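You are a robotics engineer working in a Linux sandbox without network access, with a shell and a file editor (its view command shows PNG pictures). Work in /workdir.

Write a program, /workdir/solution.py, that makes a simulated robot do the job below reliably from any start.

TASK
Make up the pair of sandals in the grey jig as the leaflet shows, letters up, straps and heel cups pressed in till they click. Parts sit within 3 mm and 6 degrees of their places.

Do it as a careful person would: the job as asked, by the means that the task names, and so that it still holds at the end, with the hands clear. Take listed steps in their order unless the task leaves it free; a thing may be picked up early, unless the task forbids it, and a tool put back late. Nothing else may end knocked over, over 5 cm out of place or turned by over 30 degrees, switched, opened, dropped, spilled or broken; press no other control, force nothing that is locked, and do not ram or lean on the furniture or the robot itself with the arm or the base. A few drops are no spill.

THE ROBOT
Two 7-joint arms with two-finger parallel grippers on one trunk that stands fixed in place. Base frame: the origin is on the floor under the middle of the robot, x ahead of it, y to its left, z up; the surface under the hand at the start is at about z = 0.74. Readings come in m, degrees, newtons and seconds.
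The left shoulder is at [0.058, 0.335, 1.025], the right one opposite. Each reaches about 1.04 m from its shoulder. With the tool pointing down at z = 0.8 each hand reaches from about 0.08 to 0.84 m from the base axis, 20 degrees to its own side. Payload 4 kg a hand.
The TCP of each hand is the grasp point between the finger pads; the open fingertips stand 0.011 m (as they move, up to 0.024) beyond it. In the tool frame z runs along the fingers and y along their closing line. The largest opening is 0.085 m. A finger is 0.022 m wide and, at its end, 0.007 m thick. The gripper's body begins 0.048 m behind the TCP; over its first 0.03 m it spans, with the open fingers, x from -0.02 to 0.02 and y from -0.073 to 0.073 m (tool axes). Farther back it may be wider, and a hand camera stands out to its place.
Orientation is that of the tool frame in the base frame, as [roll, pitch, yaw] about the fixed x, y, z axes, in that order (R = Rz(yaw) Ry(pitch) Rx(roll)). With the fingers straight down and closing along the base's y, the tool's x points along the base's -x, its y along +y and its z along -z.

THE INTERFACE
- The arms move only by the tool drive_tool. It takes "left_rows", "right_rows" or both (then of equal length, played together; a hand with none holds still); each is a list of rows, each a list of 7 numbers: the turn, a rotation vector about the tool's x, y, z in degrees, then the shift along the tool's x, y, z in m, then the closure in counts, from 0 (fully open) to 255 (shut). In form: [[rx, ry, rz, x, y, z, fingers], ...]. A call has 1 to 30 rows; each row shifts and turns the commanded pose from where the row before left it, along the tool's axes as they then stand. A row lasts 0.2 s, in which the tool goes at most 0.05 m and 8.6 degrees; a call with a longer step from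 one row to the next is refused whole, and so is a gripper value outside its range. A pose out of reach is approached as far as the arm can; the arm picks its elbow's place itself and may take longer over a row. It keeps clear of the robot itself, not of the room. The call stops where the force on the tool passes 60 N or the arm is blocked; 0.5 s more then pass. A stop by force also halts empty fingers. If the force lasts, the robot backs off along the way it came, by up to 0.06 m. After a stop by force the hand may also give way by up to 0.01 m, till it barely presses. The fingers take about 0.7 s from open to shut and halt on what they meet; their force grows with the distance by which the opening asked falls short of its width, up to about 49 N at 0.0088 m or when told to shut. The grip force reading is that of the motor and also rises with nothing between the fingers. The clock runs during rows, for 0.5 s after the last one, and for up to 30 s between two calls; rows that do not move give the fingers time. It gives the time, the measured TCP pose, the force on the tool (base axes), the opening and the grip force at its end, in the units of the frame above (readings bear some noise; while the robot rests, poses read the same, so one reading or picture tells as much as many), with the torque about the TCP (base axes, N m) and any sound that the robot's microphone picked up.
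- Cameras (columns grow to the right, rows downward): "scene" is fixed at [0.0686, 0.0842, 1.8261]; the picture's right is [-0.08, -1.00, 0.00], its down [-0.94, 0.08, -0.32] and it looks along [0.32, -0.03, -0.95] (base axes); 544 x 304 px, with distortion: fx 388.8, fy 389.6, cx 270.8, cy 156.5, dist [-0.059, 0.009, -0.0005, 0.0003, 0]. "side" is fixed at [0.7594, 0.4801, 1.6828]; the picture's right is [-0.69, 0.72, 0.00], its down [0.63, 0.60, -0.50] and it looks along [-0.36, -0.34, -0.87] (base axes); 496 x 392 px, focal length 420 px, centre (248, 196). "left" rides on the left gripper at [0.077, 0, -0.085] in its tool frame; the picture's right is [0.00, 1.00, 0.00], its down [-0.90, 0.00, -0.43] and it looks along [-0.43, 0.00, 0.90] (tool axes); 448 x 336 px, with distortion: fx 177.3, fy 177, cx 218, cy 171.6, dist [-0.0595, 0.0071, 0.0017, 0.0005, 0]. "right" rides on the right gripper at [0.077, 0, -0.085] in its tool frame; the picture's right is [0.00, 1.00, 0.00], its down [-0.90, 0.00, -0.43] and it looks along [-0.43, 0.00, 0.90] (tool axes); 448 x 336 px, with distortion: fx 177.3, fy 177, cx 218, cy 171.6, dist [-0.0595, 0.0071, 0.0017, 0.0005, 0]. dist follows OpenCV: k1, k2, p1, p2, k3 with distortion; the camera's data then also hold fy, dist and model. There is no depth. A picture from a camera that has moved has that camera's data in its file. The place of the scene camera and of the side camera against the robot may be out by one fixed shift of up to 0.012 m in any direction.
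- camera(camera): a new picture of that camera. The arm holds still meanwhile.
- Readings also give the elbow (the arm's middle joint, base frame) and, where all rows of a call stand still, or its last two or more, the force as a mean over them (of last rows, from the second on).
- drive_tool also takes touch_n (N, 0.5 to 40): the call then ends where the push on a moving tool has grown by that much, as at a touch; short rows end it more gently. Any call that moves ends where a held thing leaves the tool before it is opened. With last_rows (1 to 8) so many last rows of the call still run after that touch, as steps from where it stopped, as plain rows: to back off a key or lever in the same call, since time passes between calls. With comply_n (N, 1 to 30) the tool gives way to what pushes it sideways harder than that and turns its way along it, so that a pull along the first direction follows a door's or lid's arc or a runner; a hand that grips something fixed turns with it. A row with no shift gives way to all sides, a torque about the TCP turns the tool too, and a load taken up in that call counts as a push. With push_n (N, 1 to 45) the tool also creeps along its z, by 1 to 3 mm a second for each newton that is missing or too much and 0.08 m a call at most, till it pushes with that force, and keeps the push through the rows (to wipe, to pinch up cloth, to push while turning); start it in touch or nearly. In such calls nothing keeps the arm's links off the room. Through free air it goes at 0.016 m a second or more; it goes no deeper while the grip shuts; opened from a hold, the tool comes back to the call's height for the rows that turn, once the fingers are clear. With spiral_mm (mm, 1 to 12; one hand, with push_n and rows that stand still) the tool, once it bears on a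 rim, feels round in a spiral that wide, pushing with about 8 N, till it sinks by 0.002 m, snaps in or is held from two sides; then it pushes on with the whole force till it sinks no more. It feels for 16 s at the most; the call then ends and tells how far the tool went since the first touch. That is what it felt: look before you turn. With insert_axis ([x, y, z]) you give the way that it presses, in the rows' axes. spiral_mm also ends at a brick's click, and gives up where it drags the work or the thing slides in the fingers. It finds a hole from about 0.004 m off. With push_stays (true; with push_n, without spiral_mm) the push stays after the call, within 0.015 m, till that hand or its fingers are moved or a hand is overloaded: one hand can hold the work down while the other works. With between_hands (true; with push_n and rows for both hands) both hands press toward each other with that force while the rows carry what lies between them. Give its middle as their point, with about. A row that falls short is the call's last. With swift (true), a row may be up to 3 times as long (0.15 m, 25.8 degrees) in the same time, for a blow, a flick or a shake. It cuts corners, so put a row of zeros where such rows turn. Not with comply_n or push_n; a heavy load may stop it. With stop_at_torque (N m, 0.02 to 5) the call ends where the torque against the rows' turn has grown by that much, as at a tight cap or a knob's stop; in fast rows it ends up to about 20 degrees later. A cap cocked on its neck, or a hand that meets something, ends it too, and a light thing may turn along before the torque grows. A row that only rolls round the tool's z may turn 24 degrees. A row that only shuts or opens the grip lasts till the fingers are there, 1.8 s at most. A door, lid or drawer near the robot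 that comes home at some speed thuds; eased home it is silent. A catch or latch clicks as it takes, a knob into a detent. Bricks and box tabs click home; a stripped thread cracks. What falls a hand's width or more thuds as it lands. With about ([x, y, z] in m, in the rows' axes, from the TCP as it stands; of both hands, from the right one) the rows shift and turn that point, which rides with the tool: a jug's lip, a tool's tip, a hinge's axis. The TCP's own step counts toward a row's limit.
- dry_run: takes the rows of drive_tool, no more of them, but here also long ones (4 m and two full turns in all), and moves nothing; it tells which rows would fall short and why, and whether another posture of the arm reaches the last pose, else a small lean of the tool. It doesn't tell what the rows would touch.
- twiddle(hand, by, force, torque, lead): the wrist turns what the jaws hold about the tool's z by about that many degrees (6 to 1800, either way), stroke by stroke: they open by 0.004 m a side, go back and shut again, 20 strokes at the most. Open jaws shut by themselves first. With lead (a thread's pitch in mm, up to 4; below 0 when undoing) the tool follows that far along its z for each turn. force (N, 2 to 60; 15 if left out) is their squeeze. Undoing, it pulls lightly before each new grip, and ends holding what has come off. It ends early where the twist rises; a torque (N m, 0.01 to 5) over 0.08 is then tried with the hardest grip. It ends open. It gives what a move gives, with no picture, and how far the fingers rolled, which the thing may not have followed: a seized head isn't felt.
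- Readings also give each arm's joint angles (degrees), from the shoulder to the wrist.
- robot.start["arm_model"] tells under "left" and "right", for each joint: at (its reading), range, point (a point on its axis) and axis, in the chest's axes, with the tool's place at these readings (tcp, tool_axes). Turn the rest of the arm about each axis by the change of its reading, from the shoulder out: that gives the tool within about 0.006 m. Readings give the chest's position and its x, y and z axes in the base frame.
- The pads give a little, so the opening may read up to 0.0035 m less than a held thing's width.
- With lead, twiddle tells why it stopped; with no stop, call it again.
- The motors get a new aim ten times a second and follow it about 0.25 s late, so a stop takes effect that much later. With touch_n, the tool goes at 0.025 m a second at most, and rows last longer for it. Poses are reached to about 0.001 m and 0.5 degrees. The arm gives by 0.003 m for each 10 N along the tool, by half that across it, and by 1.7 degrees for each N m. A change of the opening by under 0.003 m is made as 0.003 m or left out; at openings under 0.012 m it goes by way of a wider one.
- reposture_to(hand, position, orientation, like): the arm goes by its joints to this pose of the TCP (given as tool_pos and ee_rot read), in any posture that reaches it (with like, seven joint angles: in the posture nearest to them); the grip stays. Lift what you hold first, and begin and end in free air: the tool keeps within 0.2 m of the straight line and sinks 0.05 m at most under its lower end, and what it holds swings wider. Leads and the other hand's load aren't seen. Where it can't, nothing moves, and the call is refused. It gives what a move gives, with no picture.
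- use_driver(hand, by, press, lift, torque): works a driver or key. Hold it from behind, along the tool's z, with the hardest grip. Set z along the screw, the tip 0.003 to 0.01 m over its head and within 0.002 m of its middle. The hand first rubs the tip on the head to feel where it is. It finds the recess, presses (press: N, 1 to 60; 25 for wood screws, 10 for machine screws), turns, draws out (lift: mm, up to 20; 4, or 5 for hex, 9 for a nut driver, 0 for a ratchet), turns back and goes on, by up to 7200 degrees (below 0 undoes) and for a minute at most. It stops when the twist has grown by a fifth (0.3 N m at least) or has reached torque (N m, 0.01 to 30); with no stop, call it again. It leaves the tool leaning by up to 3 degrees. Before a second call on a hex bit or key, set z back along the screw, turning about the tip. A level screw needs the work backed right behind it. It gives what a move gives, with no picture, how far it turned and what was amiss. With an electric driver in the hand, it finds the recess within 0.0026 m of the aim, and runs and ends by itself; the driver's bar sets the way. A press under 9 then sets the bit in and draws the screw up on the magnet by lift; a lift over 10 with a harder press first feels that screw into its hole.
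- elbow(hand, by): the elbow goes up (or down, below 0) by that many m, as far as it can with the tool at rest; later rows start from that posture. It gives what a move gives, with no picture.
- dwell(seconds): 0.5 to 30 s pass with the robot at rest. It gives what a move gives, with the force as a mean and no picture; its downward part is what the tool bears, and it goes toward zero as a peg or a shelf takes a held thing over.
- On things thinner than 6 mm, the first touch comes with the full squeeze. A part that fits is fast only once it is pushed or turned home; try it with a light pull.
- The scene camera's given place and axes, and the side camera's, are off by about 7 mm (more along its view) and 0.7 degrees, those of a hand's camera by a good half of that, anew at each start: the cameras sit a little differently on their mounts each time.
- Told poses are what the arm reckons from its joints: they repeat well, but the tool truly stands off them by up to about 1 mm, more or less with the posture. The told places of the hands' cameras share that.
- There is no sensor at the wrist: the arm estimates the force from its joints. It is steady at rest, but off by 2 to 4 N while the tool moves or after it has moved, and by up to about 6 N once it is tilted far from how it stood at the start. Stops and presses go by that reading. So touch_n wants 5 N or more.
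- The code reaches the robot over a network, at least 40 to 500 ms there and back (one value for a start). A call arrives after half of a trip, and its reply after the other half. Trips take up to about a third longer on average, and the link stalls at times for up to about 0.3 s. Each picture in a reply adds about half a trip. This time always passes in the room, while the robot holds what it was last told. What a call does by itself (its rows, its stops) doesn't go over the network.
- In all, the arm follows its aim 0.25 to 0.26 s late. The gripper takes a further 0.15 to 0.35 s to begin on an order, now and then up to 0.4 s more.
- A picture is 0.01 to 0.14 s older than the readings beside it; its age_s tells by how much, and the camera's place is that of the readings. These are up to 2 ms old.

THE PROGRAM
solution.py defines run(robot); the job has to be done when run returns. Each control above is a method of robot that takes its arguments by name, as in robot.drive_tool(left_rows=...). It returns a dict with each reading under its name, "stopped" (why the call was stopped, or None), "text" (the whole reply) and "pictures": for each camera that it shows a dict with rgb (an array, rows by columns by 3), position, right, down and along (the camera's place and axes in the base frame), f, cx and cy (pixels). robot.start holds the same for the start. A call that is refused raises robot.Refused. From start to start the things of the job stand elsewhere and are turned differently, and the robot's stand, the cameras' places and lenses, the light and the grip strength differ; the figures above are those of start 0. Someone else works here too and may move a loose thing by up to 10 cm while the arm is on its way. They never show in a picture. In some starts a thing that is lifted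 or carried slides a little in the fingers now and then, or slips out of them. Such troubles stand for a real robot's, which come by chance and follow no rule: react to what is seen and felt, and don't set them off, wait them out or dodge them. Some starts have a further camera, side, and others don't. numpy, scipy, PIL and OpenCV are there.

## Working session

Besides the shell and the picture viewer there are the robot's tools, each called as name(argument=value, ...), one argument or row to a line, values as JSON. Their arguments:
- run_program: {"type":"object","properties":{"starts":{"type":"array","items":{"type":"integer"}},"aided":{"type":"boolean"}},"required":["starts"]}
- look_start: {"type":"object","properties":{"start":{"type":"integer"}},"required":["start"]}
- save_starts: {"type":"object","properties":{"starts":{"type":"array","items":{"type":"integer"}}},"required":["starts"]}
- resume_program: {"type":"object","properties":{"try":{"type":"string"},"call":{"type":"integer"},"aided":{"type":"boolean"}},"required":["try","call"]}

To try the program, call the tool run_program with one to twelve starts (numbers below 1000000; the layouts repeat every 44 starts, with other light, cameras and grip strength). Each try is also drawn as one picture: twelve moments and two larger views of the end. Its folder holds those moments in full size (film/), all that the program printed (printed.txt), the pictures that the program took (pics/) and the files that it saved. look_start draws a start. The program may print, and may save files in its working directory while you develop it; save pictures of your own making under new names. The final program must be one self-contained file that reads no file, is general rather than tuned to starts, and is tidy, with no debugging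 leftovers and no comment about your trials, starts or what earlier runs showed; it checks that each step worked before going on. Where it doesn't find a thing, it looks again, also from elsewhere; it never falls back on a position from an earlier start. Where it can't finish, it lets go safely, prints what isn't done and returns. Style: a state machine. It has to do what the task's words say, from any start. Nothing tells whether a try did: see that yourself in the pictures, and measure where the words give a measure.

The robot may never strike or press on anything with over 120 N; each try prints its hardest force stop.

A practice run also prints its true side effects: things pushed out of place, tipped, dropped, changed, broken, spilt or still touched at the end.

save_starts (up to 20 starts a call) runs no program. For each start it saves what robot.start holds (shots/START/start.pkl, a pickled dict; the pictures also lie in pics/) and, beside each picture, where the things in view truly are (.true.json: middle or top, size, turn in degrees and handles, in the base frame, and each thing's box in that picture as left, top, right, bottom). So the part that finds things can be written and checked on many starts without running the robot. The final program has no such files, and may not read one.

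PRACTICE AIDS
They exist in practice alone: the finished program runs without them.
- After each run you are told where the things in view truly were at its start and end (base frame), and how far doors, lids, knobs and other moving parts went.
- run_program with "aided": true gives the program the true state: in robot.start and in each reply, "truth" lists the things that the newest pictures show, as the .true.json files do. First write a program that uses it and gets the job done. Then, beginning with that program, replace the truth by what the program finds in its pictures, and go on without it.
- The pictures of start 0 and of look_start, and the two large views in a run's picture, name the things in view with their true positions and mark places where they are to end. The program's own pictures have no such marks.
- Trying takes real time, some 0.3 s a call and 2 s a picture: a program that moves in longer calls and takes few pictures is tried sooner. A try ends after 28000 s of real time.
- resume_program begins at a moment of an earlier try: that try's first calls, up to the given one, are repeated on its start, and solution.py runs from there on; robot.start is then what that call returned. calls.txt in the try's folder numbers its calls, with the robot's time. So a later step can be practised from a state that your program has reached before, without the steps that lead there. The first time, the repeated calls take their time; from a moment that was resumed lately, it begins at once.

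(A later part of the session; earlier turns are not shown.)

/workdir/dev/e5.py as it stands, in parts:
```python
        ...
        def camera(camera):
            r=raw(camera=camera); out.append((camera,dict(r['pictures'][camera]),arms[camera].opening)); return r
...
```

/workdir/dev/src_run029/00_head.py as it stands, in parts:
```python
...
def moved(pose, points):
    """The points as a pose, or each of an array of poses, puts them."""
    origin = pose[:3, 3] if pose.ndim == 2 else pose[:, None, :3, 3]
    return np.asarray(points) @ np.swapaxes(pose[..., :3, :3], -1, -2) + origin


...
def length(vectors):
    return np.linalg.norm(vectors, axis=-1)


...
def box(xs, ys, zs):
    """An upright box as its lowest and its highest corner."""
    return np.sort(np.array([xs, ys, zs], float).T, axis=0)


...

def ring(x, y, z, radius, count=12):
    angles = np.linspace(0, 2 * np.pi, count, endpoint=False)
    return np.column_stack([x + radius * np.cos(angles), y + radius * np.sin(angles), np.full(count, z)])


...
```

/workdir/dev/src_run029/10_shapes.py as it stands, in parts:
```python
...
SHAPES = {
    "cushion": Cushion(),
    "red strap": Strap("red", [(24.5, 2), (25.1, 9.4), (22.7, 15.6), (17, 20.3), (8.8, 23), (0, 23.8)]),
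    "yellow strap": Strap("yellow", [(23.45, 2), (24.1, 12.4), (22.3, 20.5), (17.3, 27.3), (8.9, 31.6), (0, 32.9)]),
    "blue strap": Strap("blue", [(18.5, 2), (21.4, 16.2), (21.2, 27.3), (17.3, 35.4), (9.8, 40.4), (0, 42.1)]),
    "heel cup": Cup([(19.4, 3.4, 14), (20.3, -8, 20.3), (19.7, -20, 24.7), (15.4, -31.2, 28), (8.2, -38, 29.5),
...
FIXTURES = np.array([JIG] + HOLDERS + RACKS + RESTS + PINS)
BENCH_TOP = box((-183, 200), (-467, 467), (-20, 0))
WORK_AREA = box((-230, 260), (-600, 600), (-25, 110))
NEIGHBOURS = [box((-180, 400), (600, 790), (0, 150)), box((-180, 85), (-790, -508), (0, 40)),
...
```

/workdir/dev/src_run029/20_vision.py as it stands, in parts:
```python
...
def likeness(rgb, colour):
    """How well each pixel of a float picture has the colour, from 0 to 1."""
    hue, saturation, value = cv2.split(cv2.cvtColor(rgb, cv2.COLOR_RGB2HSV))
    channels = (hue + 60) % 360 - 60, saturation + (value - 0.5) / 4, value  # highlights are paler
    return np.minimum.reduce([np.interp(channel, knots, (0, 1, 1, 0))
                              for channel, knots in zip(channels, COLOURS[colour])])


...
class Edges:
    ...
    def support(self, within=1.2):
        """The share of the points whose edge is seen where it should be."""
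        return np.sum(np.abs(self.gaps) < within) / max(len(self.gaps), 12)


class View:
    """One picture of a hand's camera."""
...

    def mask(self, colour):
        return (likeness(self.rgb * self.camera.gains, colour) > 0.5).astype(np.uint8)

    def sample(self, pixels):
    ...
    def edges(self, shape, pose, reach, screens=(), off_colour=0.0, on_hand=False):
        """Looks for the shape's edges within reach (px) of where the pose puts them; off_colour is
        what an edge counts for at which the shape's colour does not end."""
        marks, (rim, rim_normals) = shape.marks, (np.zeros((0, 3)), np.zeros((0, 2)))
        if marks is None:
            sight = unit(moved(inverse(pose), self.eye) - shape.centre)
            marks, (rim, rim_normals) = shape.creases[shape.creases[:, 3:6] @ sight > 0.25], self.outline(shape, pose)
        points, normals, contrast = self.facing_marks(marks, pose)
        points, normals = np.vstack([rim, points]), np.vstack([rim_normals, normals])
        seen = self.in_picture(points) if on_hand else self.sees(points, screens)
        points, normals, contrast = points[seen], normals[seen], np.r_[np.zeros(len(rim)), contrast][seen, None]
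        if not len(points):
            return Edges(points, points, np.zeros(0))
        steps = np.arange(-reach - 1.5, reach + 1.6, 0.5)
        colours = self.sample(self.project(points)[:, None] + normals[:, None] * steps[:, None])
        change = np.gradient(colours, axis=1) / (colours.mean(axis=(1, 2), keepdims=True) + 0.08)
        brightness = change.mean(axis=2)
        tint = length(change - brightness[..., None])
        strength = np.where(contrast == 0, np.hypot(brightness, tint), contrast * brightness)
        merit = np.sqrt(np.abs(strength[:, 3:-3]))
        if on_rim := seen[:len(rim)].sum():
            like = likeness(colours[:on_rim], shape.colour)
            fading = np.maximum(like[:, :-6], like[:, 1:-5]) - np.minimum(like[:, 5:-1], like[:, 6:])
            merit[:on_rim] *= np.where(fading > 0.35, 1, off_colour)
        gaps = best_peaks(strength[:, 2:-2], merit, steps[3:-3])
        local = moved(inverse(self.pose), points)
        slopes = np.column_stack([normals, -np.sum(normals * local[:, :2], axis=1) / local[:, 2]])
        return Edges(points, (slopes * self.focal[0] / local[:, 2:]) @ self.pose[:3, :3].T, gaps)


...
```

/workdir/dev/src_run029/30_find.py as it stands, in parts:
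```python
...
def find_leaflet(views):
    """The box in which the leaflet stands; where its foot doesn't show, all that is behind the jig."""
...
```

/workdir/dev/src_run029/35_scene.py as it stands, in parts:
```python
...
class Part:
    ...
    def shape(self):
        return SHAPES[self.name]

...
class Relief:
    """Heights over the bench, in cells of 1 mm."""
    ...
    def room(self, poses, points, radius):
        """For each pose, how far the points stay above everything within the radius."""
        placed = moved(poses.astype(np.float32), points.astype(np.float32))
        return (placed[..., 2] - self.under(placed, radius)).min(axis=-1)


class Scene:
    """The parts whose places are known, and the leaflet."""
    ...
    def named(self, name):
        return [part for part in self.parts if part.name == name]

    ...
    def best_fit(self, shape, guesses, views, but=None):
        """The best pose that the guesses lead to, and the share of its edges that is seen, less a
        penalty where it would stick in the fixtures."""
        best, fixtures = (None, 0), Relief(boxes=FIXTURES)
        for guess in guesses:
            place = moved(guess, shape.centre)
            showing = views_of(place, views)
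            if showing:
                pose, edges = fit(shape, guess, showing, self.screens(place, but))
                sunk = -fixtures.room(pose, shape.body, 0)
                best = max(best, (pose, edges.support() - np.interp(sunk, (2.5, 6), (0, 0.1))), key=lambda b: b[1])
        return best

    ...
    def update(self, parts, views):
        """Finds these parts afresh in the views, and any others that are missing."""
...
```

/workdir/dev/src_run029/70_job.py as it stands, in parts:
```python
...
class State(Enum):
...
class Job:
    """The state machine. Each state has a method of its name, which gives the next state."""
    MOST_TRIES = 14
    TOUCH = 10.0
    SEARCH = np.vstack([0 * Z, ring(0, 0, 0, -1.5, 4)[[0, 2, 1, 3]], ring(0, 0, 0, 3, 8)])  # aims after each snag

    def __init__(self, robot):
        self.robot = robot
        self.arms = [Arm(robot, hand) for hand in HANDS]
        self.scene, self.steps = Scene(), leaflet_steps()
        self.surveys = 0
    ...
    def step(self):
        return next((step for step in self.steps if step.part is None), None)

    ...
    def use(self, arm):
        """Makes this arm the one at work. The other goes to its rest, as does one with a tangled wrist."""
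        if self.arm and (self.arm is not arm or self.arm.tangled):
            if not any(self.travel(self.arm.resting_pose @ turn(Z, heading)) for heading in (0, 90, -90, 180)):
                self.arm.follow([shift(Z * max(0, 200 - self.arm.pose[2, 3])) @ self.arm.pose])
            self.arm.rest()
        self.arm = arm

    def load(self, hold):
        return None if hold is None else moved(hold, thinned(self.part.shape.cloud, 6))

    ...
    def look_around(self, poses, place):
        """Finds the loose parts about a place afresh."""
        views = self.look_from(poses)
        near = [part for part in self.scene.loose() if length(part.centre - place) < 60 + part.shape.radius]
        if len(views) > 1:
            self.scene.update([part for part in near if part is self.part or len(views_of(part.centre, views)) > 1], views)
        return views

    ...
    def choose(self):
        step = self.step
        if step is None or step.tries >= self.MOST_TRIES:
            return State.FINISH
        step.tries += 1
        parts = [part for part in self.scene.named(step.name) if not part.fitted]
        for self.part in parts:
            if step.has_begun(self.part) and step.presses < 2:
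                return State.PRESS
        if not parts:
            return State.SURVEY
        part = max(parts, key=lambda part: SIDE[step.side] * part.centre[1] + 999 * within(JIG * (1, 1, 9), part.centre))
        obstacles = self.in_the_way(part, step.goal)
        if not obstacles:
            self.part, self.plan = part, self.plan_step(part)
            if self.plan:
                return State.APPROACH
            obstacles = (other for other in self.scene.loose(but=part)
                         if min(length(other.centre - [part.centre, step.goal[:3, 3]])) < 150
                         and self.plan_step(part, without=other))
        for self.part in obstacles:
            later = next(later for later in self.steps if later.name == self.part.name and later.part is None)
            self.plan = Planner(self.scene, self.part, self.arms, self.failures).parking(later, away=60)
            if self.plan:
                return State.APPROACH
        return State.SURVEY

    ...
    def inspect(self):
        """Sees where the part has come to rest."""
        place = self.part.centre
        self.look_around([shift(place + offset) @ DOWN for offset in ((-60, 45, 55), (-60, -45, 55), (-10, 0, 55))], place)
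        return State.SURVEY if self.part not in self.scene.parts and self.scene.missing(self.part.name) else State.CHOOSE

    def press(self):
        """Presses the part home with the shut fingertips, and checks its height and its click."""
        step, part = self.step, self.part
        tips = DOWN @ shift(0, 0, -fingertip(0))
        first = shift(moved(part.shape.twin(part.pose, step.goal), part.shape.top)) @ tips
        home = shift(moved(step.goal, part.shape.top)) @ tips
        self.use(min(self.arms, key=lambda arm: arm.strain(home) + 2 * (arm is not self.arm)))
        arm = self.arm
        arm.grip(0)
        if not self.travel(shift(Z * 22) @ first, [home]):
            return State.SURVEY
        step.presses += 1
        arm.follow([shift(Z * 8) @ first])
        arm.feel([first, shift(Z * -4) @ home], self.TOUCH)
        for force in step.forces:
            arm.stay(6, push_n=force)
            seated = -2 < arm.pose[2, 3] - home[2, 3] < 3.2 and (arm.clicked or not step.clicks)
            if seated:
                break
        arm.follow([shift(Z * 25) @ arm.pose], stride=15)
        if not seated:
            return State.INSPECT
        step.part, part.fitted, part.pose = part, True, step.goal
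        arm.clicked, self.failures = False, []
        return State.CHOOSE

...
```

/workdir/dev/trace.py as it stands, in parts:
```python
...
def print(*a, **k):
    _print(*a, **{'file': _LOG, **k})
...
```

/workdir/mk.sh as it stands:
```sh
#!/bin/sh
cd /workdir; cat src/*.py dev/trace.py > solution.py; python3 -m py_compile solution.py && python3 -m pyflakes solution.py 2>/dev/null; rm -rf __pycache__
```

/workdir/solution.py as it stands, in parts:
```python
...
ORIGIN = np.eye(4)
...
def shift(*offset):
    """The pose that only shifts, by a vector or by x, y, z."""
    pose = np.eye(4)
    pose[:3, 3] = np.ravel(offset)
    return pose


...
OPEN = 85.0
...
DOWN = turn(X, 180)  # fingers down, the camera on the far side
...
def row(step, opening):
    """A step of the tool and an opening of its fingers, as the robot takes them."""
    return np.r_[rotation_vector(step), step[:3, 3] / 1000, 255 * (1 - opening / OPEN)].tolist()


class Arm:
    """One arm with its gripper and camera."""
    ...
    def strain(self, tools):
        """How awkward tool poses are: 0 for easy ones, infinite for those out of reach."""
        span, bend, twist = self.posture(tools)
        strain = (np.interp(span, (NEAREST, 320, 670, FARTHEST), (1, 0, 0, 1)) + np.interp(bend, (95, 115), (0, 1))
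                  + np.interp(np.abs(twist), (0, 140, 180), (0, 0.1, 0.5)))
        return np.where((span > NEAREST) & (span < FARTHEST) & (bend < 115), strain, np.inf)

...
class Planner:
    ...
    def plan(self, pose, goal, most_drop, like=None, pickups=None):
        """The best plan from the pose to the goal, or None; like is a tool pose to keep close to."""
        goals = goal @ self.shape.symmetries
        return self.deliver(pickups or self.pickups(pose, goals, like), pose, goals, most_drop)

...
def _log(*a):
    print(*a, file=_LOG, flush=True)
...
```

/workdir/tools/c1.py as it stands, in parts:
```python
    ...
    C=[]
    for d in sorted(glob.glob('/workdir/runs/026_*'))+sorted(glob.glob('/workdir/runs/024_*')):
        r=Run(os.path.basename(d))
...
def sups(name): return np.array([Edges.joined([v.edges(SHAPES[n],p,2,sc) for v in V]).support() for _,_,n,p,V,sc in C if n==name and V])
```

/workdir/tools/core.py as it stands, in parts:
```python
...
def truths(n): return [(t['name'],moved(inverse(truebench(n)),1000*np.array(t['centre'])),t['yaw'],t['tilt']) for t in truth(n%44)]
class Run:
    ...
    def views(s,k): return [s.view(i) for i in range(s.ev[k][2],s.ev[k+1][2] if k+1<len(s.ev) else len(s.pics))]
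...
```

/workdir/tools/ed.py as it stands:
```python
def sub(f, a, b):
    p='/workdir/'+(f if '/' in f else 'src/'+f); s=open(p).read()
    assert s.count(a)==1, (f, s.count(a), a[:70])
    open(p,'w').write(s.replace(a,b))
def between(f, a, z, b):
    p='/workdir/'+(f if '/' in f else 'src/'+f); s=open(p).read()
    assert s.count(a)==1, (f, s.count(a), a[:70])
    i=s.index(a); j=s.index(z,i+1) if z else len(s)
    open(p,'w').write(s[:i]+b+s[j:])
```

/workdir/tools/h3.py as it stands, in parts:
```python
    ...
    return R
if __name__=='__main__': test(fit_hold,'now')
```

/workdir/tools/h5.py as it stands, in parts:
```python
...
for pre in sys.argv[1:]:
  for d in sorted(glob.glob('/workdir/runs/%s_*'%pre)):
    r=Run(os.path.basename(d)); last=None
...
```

```bash
cd /workdir/tools; python3 - <<'EOF'
from ed import *
sub('20_vision.py','''    def mask(self, colour):
        return (likeness(self.rgb * self.camera.gains, colour) > 0.5).astype(np.uint8)
''','''    def unclipped(self, colours):
        """The colours with their highlights, which the camera flattens, drawn out again."""
        return colours + 1.5 * np.maximum(0, colours - 0.88 * self.camera.gains)

    def mask(self, colour):
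        return (likeness(self.unclipped(self.rgb * self.camera.gains), colour) > 0.5).astype(np.uint8)
''')
sub('20_vision.py','like = likeness(colours[:on_rim], shape.colour)','like = likeness(self.unclipped(colours[:on_rim]), shape.colour)')
sub('35_scene.py','best, fixtures = (None, 0), Relief(boxes=FIXTURES)','best = None, 0')
sub('35_scene.py','''                sunk = -fixtures.room(pose, shape.body, 0)
                best = max(best, (pose, edges.support() - np.interp(sunk, (2.5, 6), (0, 0.1))), key=lambda b: b[1])
''','''                penalty = np.interp(depth_in(SOLIDS, moved(pose, shape.body)), (2.5, 5, 9), (0, 0.1, 0.6))
                best = max(best, (pose, edges.support() - penalty), key=lambda result: result[1])
''')
sub('00_head.py','''def ring(''','''def depth_in(boxes, points):
    """How deep the deepest of the points is in any of the boxes."""
    return np.minimum(points[:, None] - boxes[:, 0], boxes[:, 1] - points[:, None]).min(axis=2).max()


def ring(''')
sub('10_shapes.py','''WORK_AREA =''','''SOLIDS = np.array([*FIXTURES, box((-500, 500), (-900, 900), (0, 0))]) - [50 * Z, 0 * Z]
WORK_AREA =''')
sub('tools/c1.py',"'/workdir/runs/024_*'","'/workdir/runs/029_*'")
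EOF
rm ../dev/cases.pkl; cat > f1.py <<'EOF'
from core import *
import multiprocessing as mp
def one(d):
    r=Run(os.path.basename(d)); V=r.views(0)[2:]; S=Scene(); S.leaflet=find_leaflet(V); S.update([],V); out=[]
    for name,c,yaw,tilt in truths(r.n):
        key=name.replace('sandal ','').replace('orange heel ','').replace('green ','')
        if key not in SHAPES: continue
        e=min([length(p.centre-c) for p in S.named(key)]+[999])
        if e>4: out.append((key,c.round(),round(e,1)))
    return os.path.basename(d),len(S.parts),out
if __name__=='__main__':
  with mp.Pool() as p:
    for x in p.imap(one,sum((sorted(glob.glob('/workdir/runs/%s_*'%a)) for a in sys.argv[1:]),[])):
        if x[1]!=16 or x[2]: print(*x,flush=True)
EOF
./P <<'EOF'
from c1 import *
u=View.unclipped
for name in ('cushion','red strap','yellow strap','blue strap','heel cup'):
    for f in (lambda s,c:c,u):
        View.unclipped=f; s=np.sort(sups(name)); print(name,len(s),s[:5],np.median(s).round(2),end='  ')
    print()
EOF
export OMP_NUM_THREADS=1 OPENBLAS_NUM_THREADS=1; time python3 f1.py 026 029
```

```text
cushion 96 [0.59 0.62 0.64 0.64 0.66] 0.87  cushion 96 [0.62 0.68 0.68 0.69 0.71] 0.88  
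red strap 126 [0.61 0.69 0.76 0.77 0.78] 0.93  red strap 126 [0.61 0.69 0.76 0.77 0.78] 0.93  
yellow strap 105 [0.74 0.75 0.75 0.79 0.79] 0.88  yellow strap 105 [0.74 0.75 0.76 0.79 0.79] 0.87  
blue strap 90 [0.5  0.78 0.79 0.79 0.8 ] 0.89  blue strap 90 [0.5  0.78 0.79 0.79 0.8 ] 0.89  
heel cup 88 [0.75 0.8  0.8  0.8  0.8 ] 0.87  heel cup 88 [0.75 0.8  0.8  0.8  0.8 ] 0.87  
real	6m11.797s
user	12m11.067s
sys	0m1.362s
```

```bash
cd /workdir; for d in runs/02[469]_*; do echo -n "$(basename $d|cut -c10-):"; awk '/^PRESS/{p=($0~/strap|cup/)} p&&/snap|click/{match($0,/push_n.: [0-9]+|touch_n/); printf "%s ", substr($0,RSTART+9,RLENGTH-9)}' $d/log.txt | tr ' ' '\n' | sort | uniq -c | awk '{printf "%sx%s ",$1,$2}'; echo -n "| "; done; echo; grep -h "snap\|click" runs/029_start9/log.txt | cut -c1-200 | head -3; cd tools; python3 - <<'EOF'
from ed import *
sub('70_job.py','''    def load(self''','''    def use_for(self, tool):
        """Puts to work an arm that reaches the tool pose, by preference the one that is out."""
        self.use(min(self.arms, key=lambda arm: arm.strain(tool) + 2 * (arm is not self.arm)))

    def load(self''')
sub('70_job.py','''        self.use(min(self.arms, key=lambda arm: arm.strain(home) + 2 * (arm is not self.arm)))
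''','''        self.use_for(home)
''')
sub('70_job.py','''        self.look_around([shift(place + offset) @ DOWN for offset in ((-60, 45, 55), (-60, -45, 55), (-10, 0, 55))], place)
''','''        poses = [shift(place + offset) @ DOWN for offset in ((-60, 45, 55), (-60, -45, 55), (-10, 0, 55))]
        self.use_for(poses[-1])
        self.look_around(poses, place)
''')
sub('70_job.py','''        if not parts:
            return State.SURVEY
''','''        if not parts or step.tries % 6 == 0:
            return State.SURVEY
''')
sub('70_job.py','''                return State.APPROACH
        return State.SURVEY
''','''                return State.APPROACH
        self.part = part
        return State.INSPECT
''')
sub('70_job.py','MOST_TRIES = 14','MOST_TRIES = 20')
open('/workdir/dev/inject.py','w').write('''
# ---- stress test: lets go of parts in mid carry
_G = np.random.default_rng(); _carry = Job.carry; _drive = Arm.drive; _DROP = []
def _c(self):
    _DROP[:] = [1] if _G.random() < (0.2 if isinstance(self.part.shape, Sole) else 0.4) and self.step.tries < 3 else []
    r = _carry(self); _DROP.clear(); return r
def _d(self, rows, **o):
    if not _DROP: return _drive(self, rows, **o)
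    _DROP.clear(); i = _G.integers(len(rows)); self.asked_opening = min(OPEN, _JOB[0].plan.width + 8); _log('  INJECT left the')
    rows = rows + [row(ORIGIN, 0)] * 4
    _drive(self, rows[:i] + [r[:6] + [255 * (1 - self.asked_opening / OPEN)] for r in rows[i:i + 4]]); return False
Job.carry, Arm.drive = _c, _d
''')
EOF
cd ..; ./mk.sh; cat dev/inject.py >> solution.py
```

```text
12:6x22 2x34 | 14:3x22 5x34 | 15:2x22 | 17:5x22 2x34 | 2:4x22 4x34 | 22:6x22 2x34 | 24:2x22 6x34 | 27:2x22 1x34 | 28:| 32:1x 5x22 2x34 | 39:6x22 2x34 | 43:6x22 2x34 | 15:5x22 3x34 | 16:3x22 5x34 | 17:7x22 1x34 | 25:1x 5x22 2x34 | 27:5x22 3x34 | 28:4x22 4x34 | 3:1x 4x22 3x34 | 36:5x22 2x34 1x45 | 5:2x22 6x34 | 6:3x22 5x34 | 7:4x22 4x34 | 8:5x22 3x34 | 10:5x22 3x34 | 11:1x 3x22 4x34 | 13:5x22 3x34 | 18:5x22 3x34 | 19:4x22 4x34 | 20:6x22 2x34 | 21:5x22 3x34 | 26:1x 2x22 5x34 | 29:4x22 3x34 1x45 | 9:5x22 3x34 | 
     #695 981s l dr6 {'push_n': 22} [46.6 62.6 80.3] t0 h0 w0.0 g28 F[-5.  6. 23.] j7 -45  heard: snap
     #746 1046s r dr6 {'push_n': 34} [ 46.  -61.7  79.9] t0 h0 w0.0 g28 F[-11.  -6.  34.] j7 -49  heard: snap
     #793 1109s r dr6 {'push_n': 22} [14.2 61.8 89.1] t0 h-0 w0.0 g28 F[-1. -6. 22.] j7 -60  heard: snap
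```

run_program(
  starts=[30,31,33,34,35,37],
  aided=true,
)

```text
start 30: the program ran to its end; ended at 1365 s after 1102 calls; force stops 0; side effects: none; picture: runs/030_start30/film.png
truly, at the start (base frame, m): left sandal outsole middle [0.635, 0.1, 0.77], turned 0.0 degrees; left sandal midsole middle [0.627, 0.213, 0.763], turned 1.0 degrees; left sandal footbed middle [0.635, 0.304, 0.764], turned 0.0 degrees; orange heel cushion middle [0.582, 0.371, 0.745], turned 92.0 degrees; right sandal outsole middle [0.635, -0.28, 0.77], turned 0.0 degrees; right sandal midsole middle [0.635, -0.382, 0.763], turned 0.0 degrees; right sandal footbed middle [0.63, -0.484, 0.764], turned 5.0 degrees; orange heel cushion middle [0.455, -0.288, 0.76], turned -159.0 degrees; red strap middle [0.473, 0.089, 0.766], turned -90.0 degrees; yellow strap middle [0.409, 0.022, 0.747], turned 150.0 degrees; blue strap middle [0.473, 0.188, 0.775], turned -90.0 degrees; green heel cup middle [0.473, 0.255, 0.768], turned -90.0 degrees; red strap middle [0.446, -0.525, 0.756], turned -130.0 degrees; yellow strap middle [0.436, -0.216, 0.747], turned 138.0 degrees; blue strap middle [0.473, -0.372, 0.775], turned -90.0 degrees; green heel cup middle [0.473, -0.435, 0.768], turned -90.0 degrees
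truly, at the end (base frame, m): left sandal outsole middle [0.586, -0.028, 0.762], turned 1.0 degrees; left sandal midsole middle [0.586, -0.028, 0.761], turned 0.0 degrees; left sandal footbed middle [0.586, -0.028, 0.768], turned 0.0 degrees; orange heel cushion middle [0.522, -0.029, 0.769], turned -45.0 degrees; right sandal outsole middle [0.586, -0.152, 0.762], turned 0.0 degrees; right sandal midsole middle [0.586, -0.152, 0.761], turned 0.0 degrees; right sandal footbed middle [0.586, -0.152, 0.768], turned 0.0 degrees; orange heel cushion middle [0.523, -0.152, 0.769], turned -150.0 degrees; red strap middle [0.632, -0.028, 0.776], turned 0.0 degrees; yellow strap middle [0.599, -0.028, 0.781], turned -180.0 degrees; blue strap middle [0.566, -0.028, 0.785], turned 0.0 degrees; green heel cup middle [0.522, -0.029, 0.778], turned 0.0 degrees; red strap middle [0.632, -0.152, 0.776], turned -1.0 degrees; yellow strap middle [0.599, -0.152, 0.781], turned 179.0 degrees; blue strap middle [0.566, -0.152, 0.785], turned 180.0 degrees; green heel cup middle [0.522, -0.152, 0.778], turned 0.0 degrees
LEFT: None pics 189 time 1364.7 cpu 202 tries [2, 2, 2, 2, 2, 2, 4, 2, 2, 4, 2, 2, 2, 2, 6, 2]

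start 31: the program ran to its end; ended at 1492 s after 1184 calls; force stops 0; side effects: none; picture: runs/030_start31/film.png
truly, at the start (base frame, m): left sandal outsole middle [0.635, 0.15, 0.77], turned 0.0 degrees; left sandal midsole middle [0.625, 0.259, 0.763], turned -4.0 degrees; left sandal footbed middle [0.627, 0.359, 0.764], turned 2.0 degrees; orange heel cushion middle [0.596, -0.061, 0.757], turned -81.0 degrees; right sandal outsole middle [0.635, -0.23, 0.77], turned 0.0 degrees; right sandal midsole middle [0.635, -0.332, 0.763], turned 0.0 degrees; right sandal footbed middle [0.635, -0.434, 0.764], turned 0.0 degrees; orange heel cushion middle [0.408, -0.232, 0.745], turned -71.0 degrees; red strap middle [0.405, 0.182, 0.747], turned -177.0 degrees; yellow strap middle [0.473, 0.189, 0.77], turned -90.0 degrees; blue strap middle [0.473, 0.238, 0.775], turned -90.0 degrees; green heel cup middle [0.435, 0.06, 0.764], turned -24.0 degrees; red strap middle [0.44, -0.103, 0.747], turned 161.0 degrees; yellow strap middle [0.408, -0.391, 0.747], turned -142.0 degrees; blue strap middle [0.473, -0.322, 0.775], turned -90.0 degrees; green heel cup middle [0.473, -0.385, 0.768], turned -90.0 degrees
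truly, at the end (base frame, m): left sandal outsole middle [0.585, 0.022, 0.762], turned 0.0 degrees; left sandal midsole middle [0.585, 0.022, 0.761], turned 0.0 degrees; left sandal footbed middle [0.585, 0.022, 0.768], turned 0.0 degrees; orange heel cushion middle [0.522, 0.022, 0.769], turned -32.0 degrees; right sandal outsole middle [0.586, -0.101, 0.762], turned 0.0 degrees; right sandal midsole middle [0.586, -0.101, 0.761], turned 0.0 degrees; right sandal footbed middle [0.586, -0.101, 0.768], turned 0.0 degrees; orange heel cushion middle [0.523, -0.1, 0.769], turned -75.0 degrees; red strap middle [0.631, 0.022, 0.776], turned -180.0 degrees; yellow strap middle [0.598, 0.022, 0.781], turned 0.0 degrees; blue strap middle [0.565, 0.022, 0.785], turned -1.0 degrees; green heel cup middle [0.521, 0.022, 0.778], turned 0.0 degrees; red strap middle [0.632, -0.101, 0.776], turned 179.0 degrees; yellow strap middle [0.599, -0.101, 0.781], turned -180.0 degrees; blue strap middle [0.566, -0.101, 0.785], turned -180.0 degrees; green heel cup middle [0.522, -0.101, 0.778], turned 0.0 degrees
LEFT: None pics 205 time 1491.6 cpu 147 tries [2, 5, 2, 2, 2, 2, 3, 2, 3, 4, 2, 3, 2, 2, 2, 4]

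start 33: the program ran to its end; ended at 1592 s after 1333 calls; force stops 0; side effects: sd pad l on the floor; picture: runs/030_start33/film.png
truly, at the start (base frame, m): left sandal outsole middle [0.535, 0.25, 0.77], turned 0.0 degrees; left sandal midsole middle [0.525, 0.364, 0.763], turned -1.0 degrees; left sandal footbed middle [0.535, 0.454, 0.764], turned 0.0 degrees; orange heel cushion middle [0.308, 0.429, 0.745], turned -124.0 degrees; right sandal outsole middle [0.535, -0.13, 0.77], turned 0.0 degrees; right sandal midsole middle [0.535, -0.232, 0.763], turned 0.0 degrees; right sandal footbed middle [0.531, -0.331, 0.764], turned -1.0 degrees; orange heel cushion middle [0.331, -0.395, 0.745], turned 53.0 degrees; red strap middle [0.309, 0.199, 0.747], turned 172.0 degrees; yellow strap middle [0.373, 0.289, 0.77], turned -90.0 degrees; blue strap middle [0.373, 0.338, 0.775], turned -90.0 degrees; green heel cup middle [0.373, 0.405, 0.768], turned -90.0 degrees; red strap middle [0.336, 0.096, 0.747], turned -153.0 degrees; yellow strap middle [0.332, -0.073, 0.747], turned 104.0 degrees; blue strap middle [0.373, -0.222, 0.775], turned -90.0 degrees; green heel cup middle [0.373, -0.285, 0.768], turned -90.0 degrees
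truly, at the end (base frame, m): left sandal outsole middle [0.484, 0.122, 0.762], turned 0.0 degrees; left sandal midsole middle [0.484, 0.122, 0.761], turned 0.0 degrees; left sandal footbed middle [0.484, 0.122, 0.768], turned 0.0 degrees; orange heel cushion middle [0.156, 0.513, 0.012], turned 8.0 degrees; right sandal outsole middle [0.485, -0.002, 0.762], turned 0.0 degrees; right sandal midsole middle [0.485, -0.001, 0.761], turned 0.0 degrees; right sandal footbed middle [0.485, -0.001, 0.768], turned -1.0 degrees; orange heel cushion middle [0.421, 0.123, 0.77], turned -6.0 degrees; red strap middle [0.309, 0.199, 0.747], turned 172.0 degrees; yellow strap middle [0.373, 0.289, 0.77], turned -90.0 degrees; blue strap middle [0.373, 0.336, 0.775], turned -90.0 degrees; green heel cup middle [0.373, 0.405, 0.768], turned -90.0 degrees; red strap middle [0.336, 0.096, 0.747], turned -153.0 degrees; yellow strap middle [0.332, -0.073, 0.747], turned 104.0 degrees; blue strap middle [0.373, -0.222, 0.775], turned -90.0 degrees; green heel cup middle [0.373, -0.285, 0.768], turned -90.0 degrees
LEFT: cushion of the right sandal pics 349 time 1592.2 cpu 163 tries [2, 2, 2, 2, 2, 2, 4, 20, 0, 0, 0, 0, 0, 0, 0, 0]

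start 34: the program ran to its end; ended at 579 s after 442 calls; force stops 0; side effects: none; picture: runs/030_start34/film.png
truly, at the start (base frame, m): left sandal outsole middle [0.585, 0.1, 0.77], turned 0.0 degrees; left sandal midsole middle [0.585, 0.202, 0.763], turned 0.0 degrees; left sandal footbed middle [0.585, 0.304, 0.764], turned 0.0 degrees; orange heel cushion middle [0.435, 0.374, 0.745], turned -99.0 degrees; right sandal outsole middle [0.585, -0.28, 0.77], turned 0.0 degrees; right sandal midsole middle [0.585, -0.382, 0.763], turned 0.0 degrees; right sandal footbed middle [0.582, -0.475, 0.764], turned 4.0 degrees; orange heel cushion middle [0.422, -0.506, 0.76], turned -54.0 degrees; red strap middle [0.392, 0.016, 0.747], turned 165.0 degrees; yellow strap middle [0.423, 0.139, 0.77], turned -90.0 degrees; blue strap middle [0.423, 0.188, 0.775], turned -90.0 degrees; green heel cup middle [0.423, 0.255, 0.768], turned -90.0 degrees; red strap middle [0.414, -0.213, 0.747], turned 15.0 degrees; yellow strap middle [0.372, -0.275, 0.757], turned 178.0 degrees; blue strap middle [0.423, -0.372, 0.775], turned -90.0 degrees; green heel cup middle [0.423, -0.435, 0.768], turned -90.0 degrees
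truly, at the end (base frame, m): left sandal outsole middle [0.535, -0.028, 0.762], turned 0.0 degrees; left sandal midsole middle [0.557, 0.064, 0.755], turned 7.0 degrees; left sandal footbed middle [0.585, 0.304, 0.764], turned 0.0 degrees; orange heel cushion middle [0.435, 0.374, 0.745], turned -99.0 degrees; right sandal outsole middle [0.535, -0.152, 0.762], turned 0.0 degrees; right sandal midsole middle [0.585, -0.382, 0.763], turned 0.0 degrees; right sandal footbed middle [0.582, -0.475, 0.764], turned 4.0 degrees; orange heel cushion middle [0.422, -0.506, 0.76], turned -54.0 degrees; red strap middle [0.392, 0.016, 0.747], turned 165.0 degrees; yellow strap middle [0.423, 0.139, 0.77], turned -90.0 degrees; blue strap middle [0.423, 0.188, 0.775], turned -90.0 degrees; green heel cup middle [0.423, 0.255, 0.768], turned -90.0 degrees; red strap middle [0.414, -0.213, 0.747], turned 15.0 degrees; yellow strap middle [0.372, -0.275, 0.757], turned 178.0 degrees; blue strap middle [0.423, -0.372, 0.775], turned -90.0 degrees; green heel cup middle [0.423, -0.435, 0.768], turned -90.0 degrees
LEFT: midsole of the left sandal pics 120 time 578.9 cpu 80 tries [2, 2, 20, 0, 0, 0, 0, 0, 0, 0, 0, 0, 0, 0, 0, 0]

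start 35: the program ran to its end; ended at 1520 s after 1218 calls; force stops 0; side effects: none; picture: runs/030_start35/film.png
truly, at the start (base frame, m): left sandal outsole middle [0.585, 0.25, 0.77], turned 0.0 degrees; left sandal midsole middle [0.575, 0.349, 0.763], turned 0.0 degrees; left sandal footbed middle [0.581, 0.459, 0.764], turned 0.0 degrees; orange heel cushion middle [0.381, 0.194, 0.745], turned -143.0 degrees; right sandal outsole middle [0.585, -0.13, 0.77], turned 0.0 degrees; right sandal midsole middle [0.585, -0.232, 0.763], turned 0.0 degrees; right sandal footbed middle [0.585, -0.334, 0.764], turned 0.0 degrees; orange heel cushion middle [0.385, -0.383, 0.752], turned 20.0 degrees; red strap middle [0.377, 0.152, 0.747], turned -104.0 degrees; yellow strap middle [0.423, 0.289, 0.77], turned -90.0 degrees; blue strap middle [0.423, 0.338, 0.775], turned -90.0 degrees; green heel cup middle [0.423, 0.405, 0.768], turned -90.0 degrees; red strap middle [0.389, 0.033, 0.747], turned 117.0 degrees; yellow strap middle [0.384, -0.051, 0.747], turned -108.0 degrees; blue strap middle [0.423, -0.222, 0.775], turned -90.0 degrees; green heel cup middle [0.423, -0.285, 0.768], turned -90.0 degrees
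truly, at the end (base frame, m): left sandal outsole middle [0.535, 0.122, 0.762], turned 0.0 degrees; left sandal midsole middle [0.535, 0.122, 0.761], turned 0.0 degrees; left sandal footbed middle [0.535, 0.122, 0.768], turned 0.0 degrees; orange heel cushion middle [0.471, 0.121, 0.769], turned -124.0 degrees; right sandal outsole middle [0.536, -0.001, 0.762], turned 0.0 degrees; right sandal midsole middle [0.536, -0.001, 0.761], turned 0.0 degrees; right sandal footbed middle [0.536, -0.001, 0.768], turned 0.0 degrees; orange heel cushion middle [0.472, -0.001, 0.769], turned 155.0 degrees; red strap middle [0.581, 0.121, 0.776], turned 180.0 degrees; yellow strap middle [0.548, 0.121, 0.781], turned 0.0 degrees; blue strap middle [0.515, 0.121, 0.785], turned 1.0 degrees; green heel cup middle [0.471, 0.122, 0.778], turned 0.0 degrees; red strap middle [0.582, -0.001, 0.776], turned -180.0 degrees; yellow strap middle [0.549, -0.001, 0.781], turned -180.0 degrees; blue strap middle [0.516, -0.001, 0.785], turned -180.0 degrees; green heel cup middle [0.472, -0.001, 0.778], turned 0.0 degrees
LEFT: None pics 207 time 1520.2 cpu 151 tries [2, 2, 2, 2, 2, 2, 2, 6, 3, 2, 3, 3, 4, 2, 2, 4]

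start 37: the program ran to its end; ended at 1940 s after 1811 calls; force stops 0; side effects: none; picture: runs/030_start37/film.png
truly, at the start (base frame, m): left sandal outsole middle [0.535, 0.25, 0.77], turned 0.0 degrees; left sandal midsole middle [0.533, 0.357, 0.763], turned -4.0 degrees; left sandal footbed middle [0.535, 0.454, 0.764], turned 0.0 degrees; orange heel cushion middle [0.311, 0.324, 0.745], turned 11.0 degrees; right sandal outsole middle [0.535, -0.13, 0.77], turned 0.0 degrees; right sandal midsole middle [0.535, -0.232, 0.763], turned 0.0 degrees; right sandal footbed middle [0.535, -0.334, 0.764], turned 0.0 degrees; orange heel cushion middle [0.376, -0.281, 0.76], turned -109.0 degrees; red strap middle [0.366, 0.54, 0.747], turned 180.0 degrees; yellow strap middle [0.341, 0.16, 0.747], turned -22.0 degrees; blue strap middle [0.373, 0.338, 0.775], turned -90.0 degrees; green heel cup middle [0.434, 0.532, 0.764], turned 167.0 degrees; red strap middle [0.373, -0.121, 0.766], turned -90.0 degrees; yellow strap middle [0.373, -0.171, 0.77], turned -90.0 degrees; blue strap middle [0.373, -0.222, 0.775], turned -90.0 degrees; green heel cup middle [0.328, -0.045, 0.764], turned -58.0 degrees
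truly, at the end (base frame, m): left sandal outsole middle [0.486, 0.123, 0.762], turned 0.0 degrees; left sandal midsole middle [0.486, 0.123, 0.761], turned 0.0 degrees; left sandal footbed middle [0.486, 0.123, 0.768], turned 0.0 degrees; orange heel cushion middle [0.423, 0.123, 0.769], turned 7.0 degrees; right sandal outsole middle [0.485, -0.002, 0.762], turned 0.0 degrees; right sandal midsole middle [0.485, -0.002, 0.761], turned 0.0 degrees; right sandal footbed middle [0.485, -0.002, 0.768], turned 0.0 degrees; orange heel cushion middle [0.422, -0.001, 0.771], turned -96.0 degrees; red strap middle [0.532, 0.122, 0.776], turned 180.0 degrees; yellow strap middle [0.499, 0.122, 0.781], turned 180.0 degrees; blue strap middle [0.466, 0.123, 0.785], turned 0.0 degrees; green heel cup middle [0.434, 0.532, 0.764], turned 167.0 degrees; red strap middle [0.531, -0.002, 0.776], turned -180.0 degrees; yellow strap middle [0.498, -0.002, 0.781], turned -179.0 degrees; blue strap middle [0.529, -0.165, 0.755], turned 162.0 degrees; green heel cup middle [0.328, -0.045, 0.764], turned -58.0 degrees
LEFT: blue strap of the right sandal pics 417 time 1939.8 cpu 223 tries [3, 2, 2, 4, 2, 2, 2, 2, 3, 2, 4, 2, 2, 20, 0, 0]
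```

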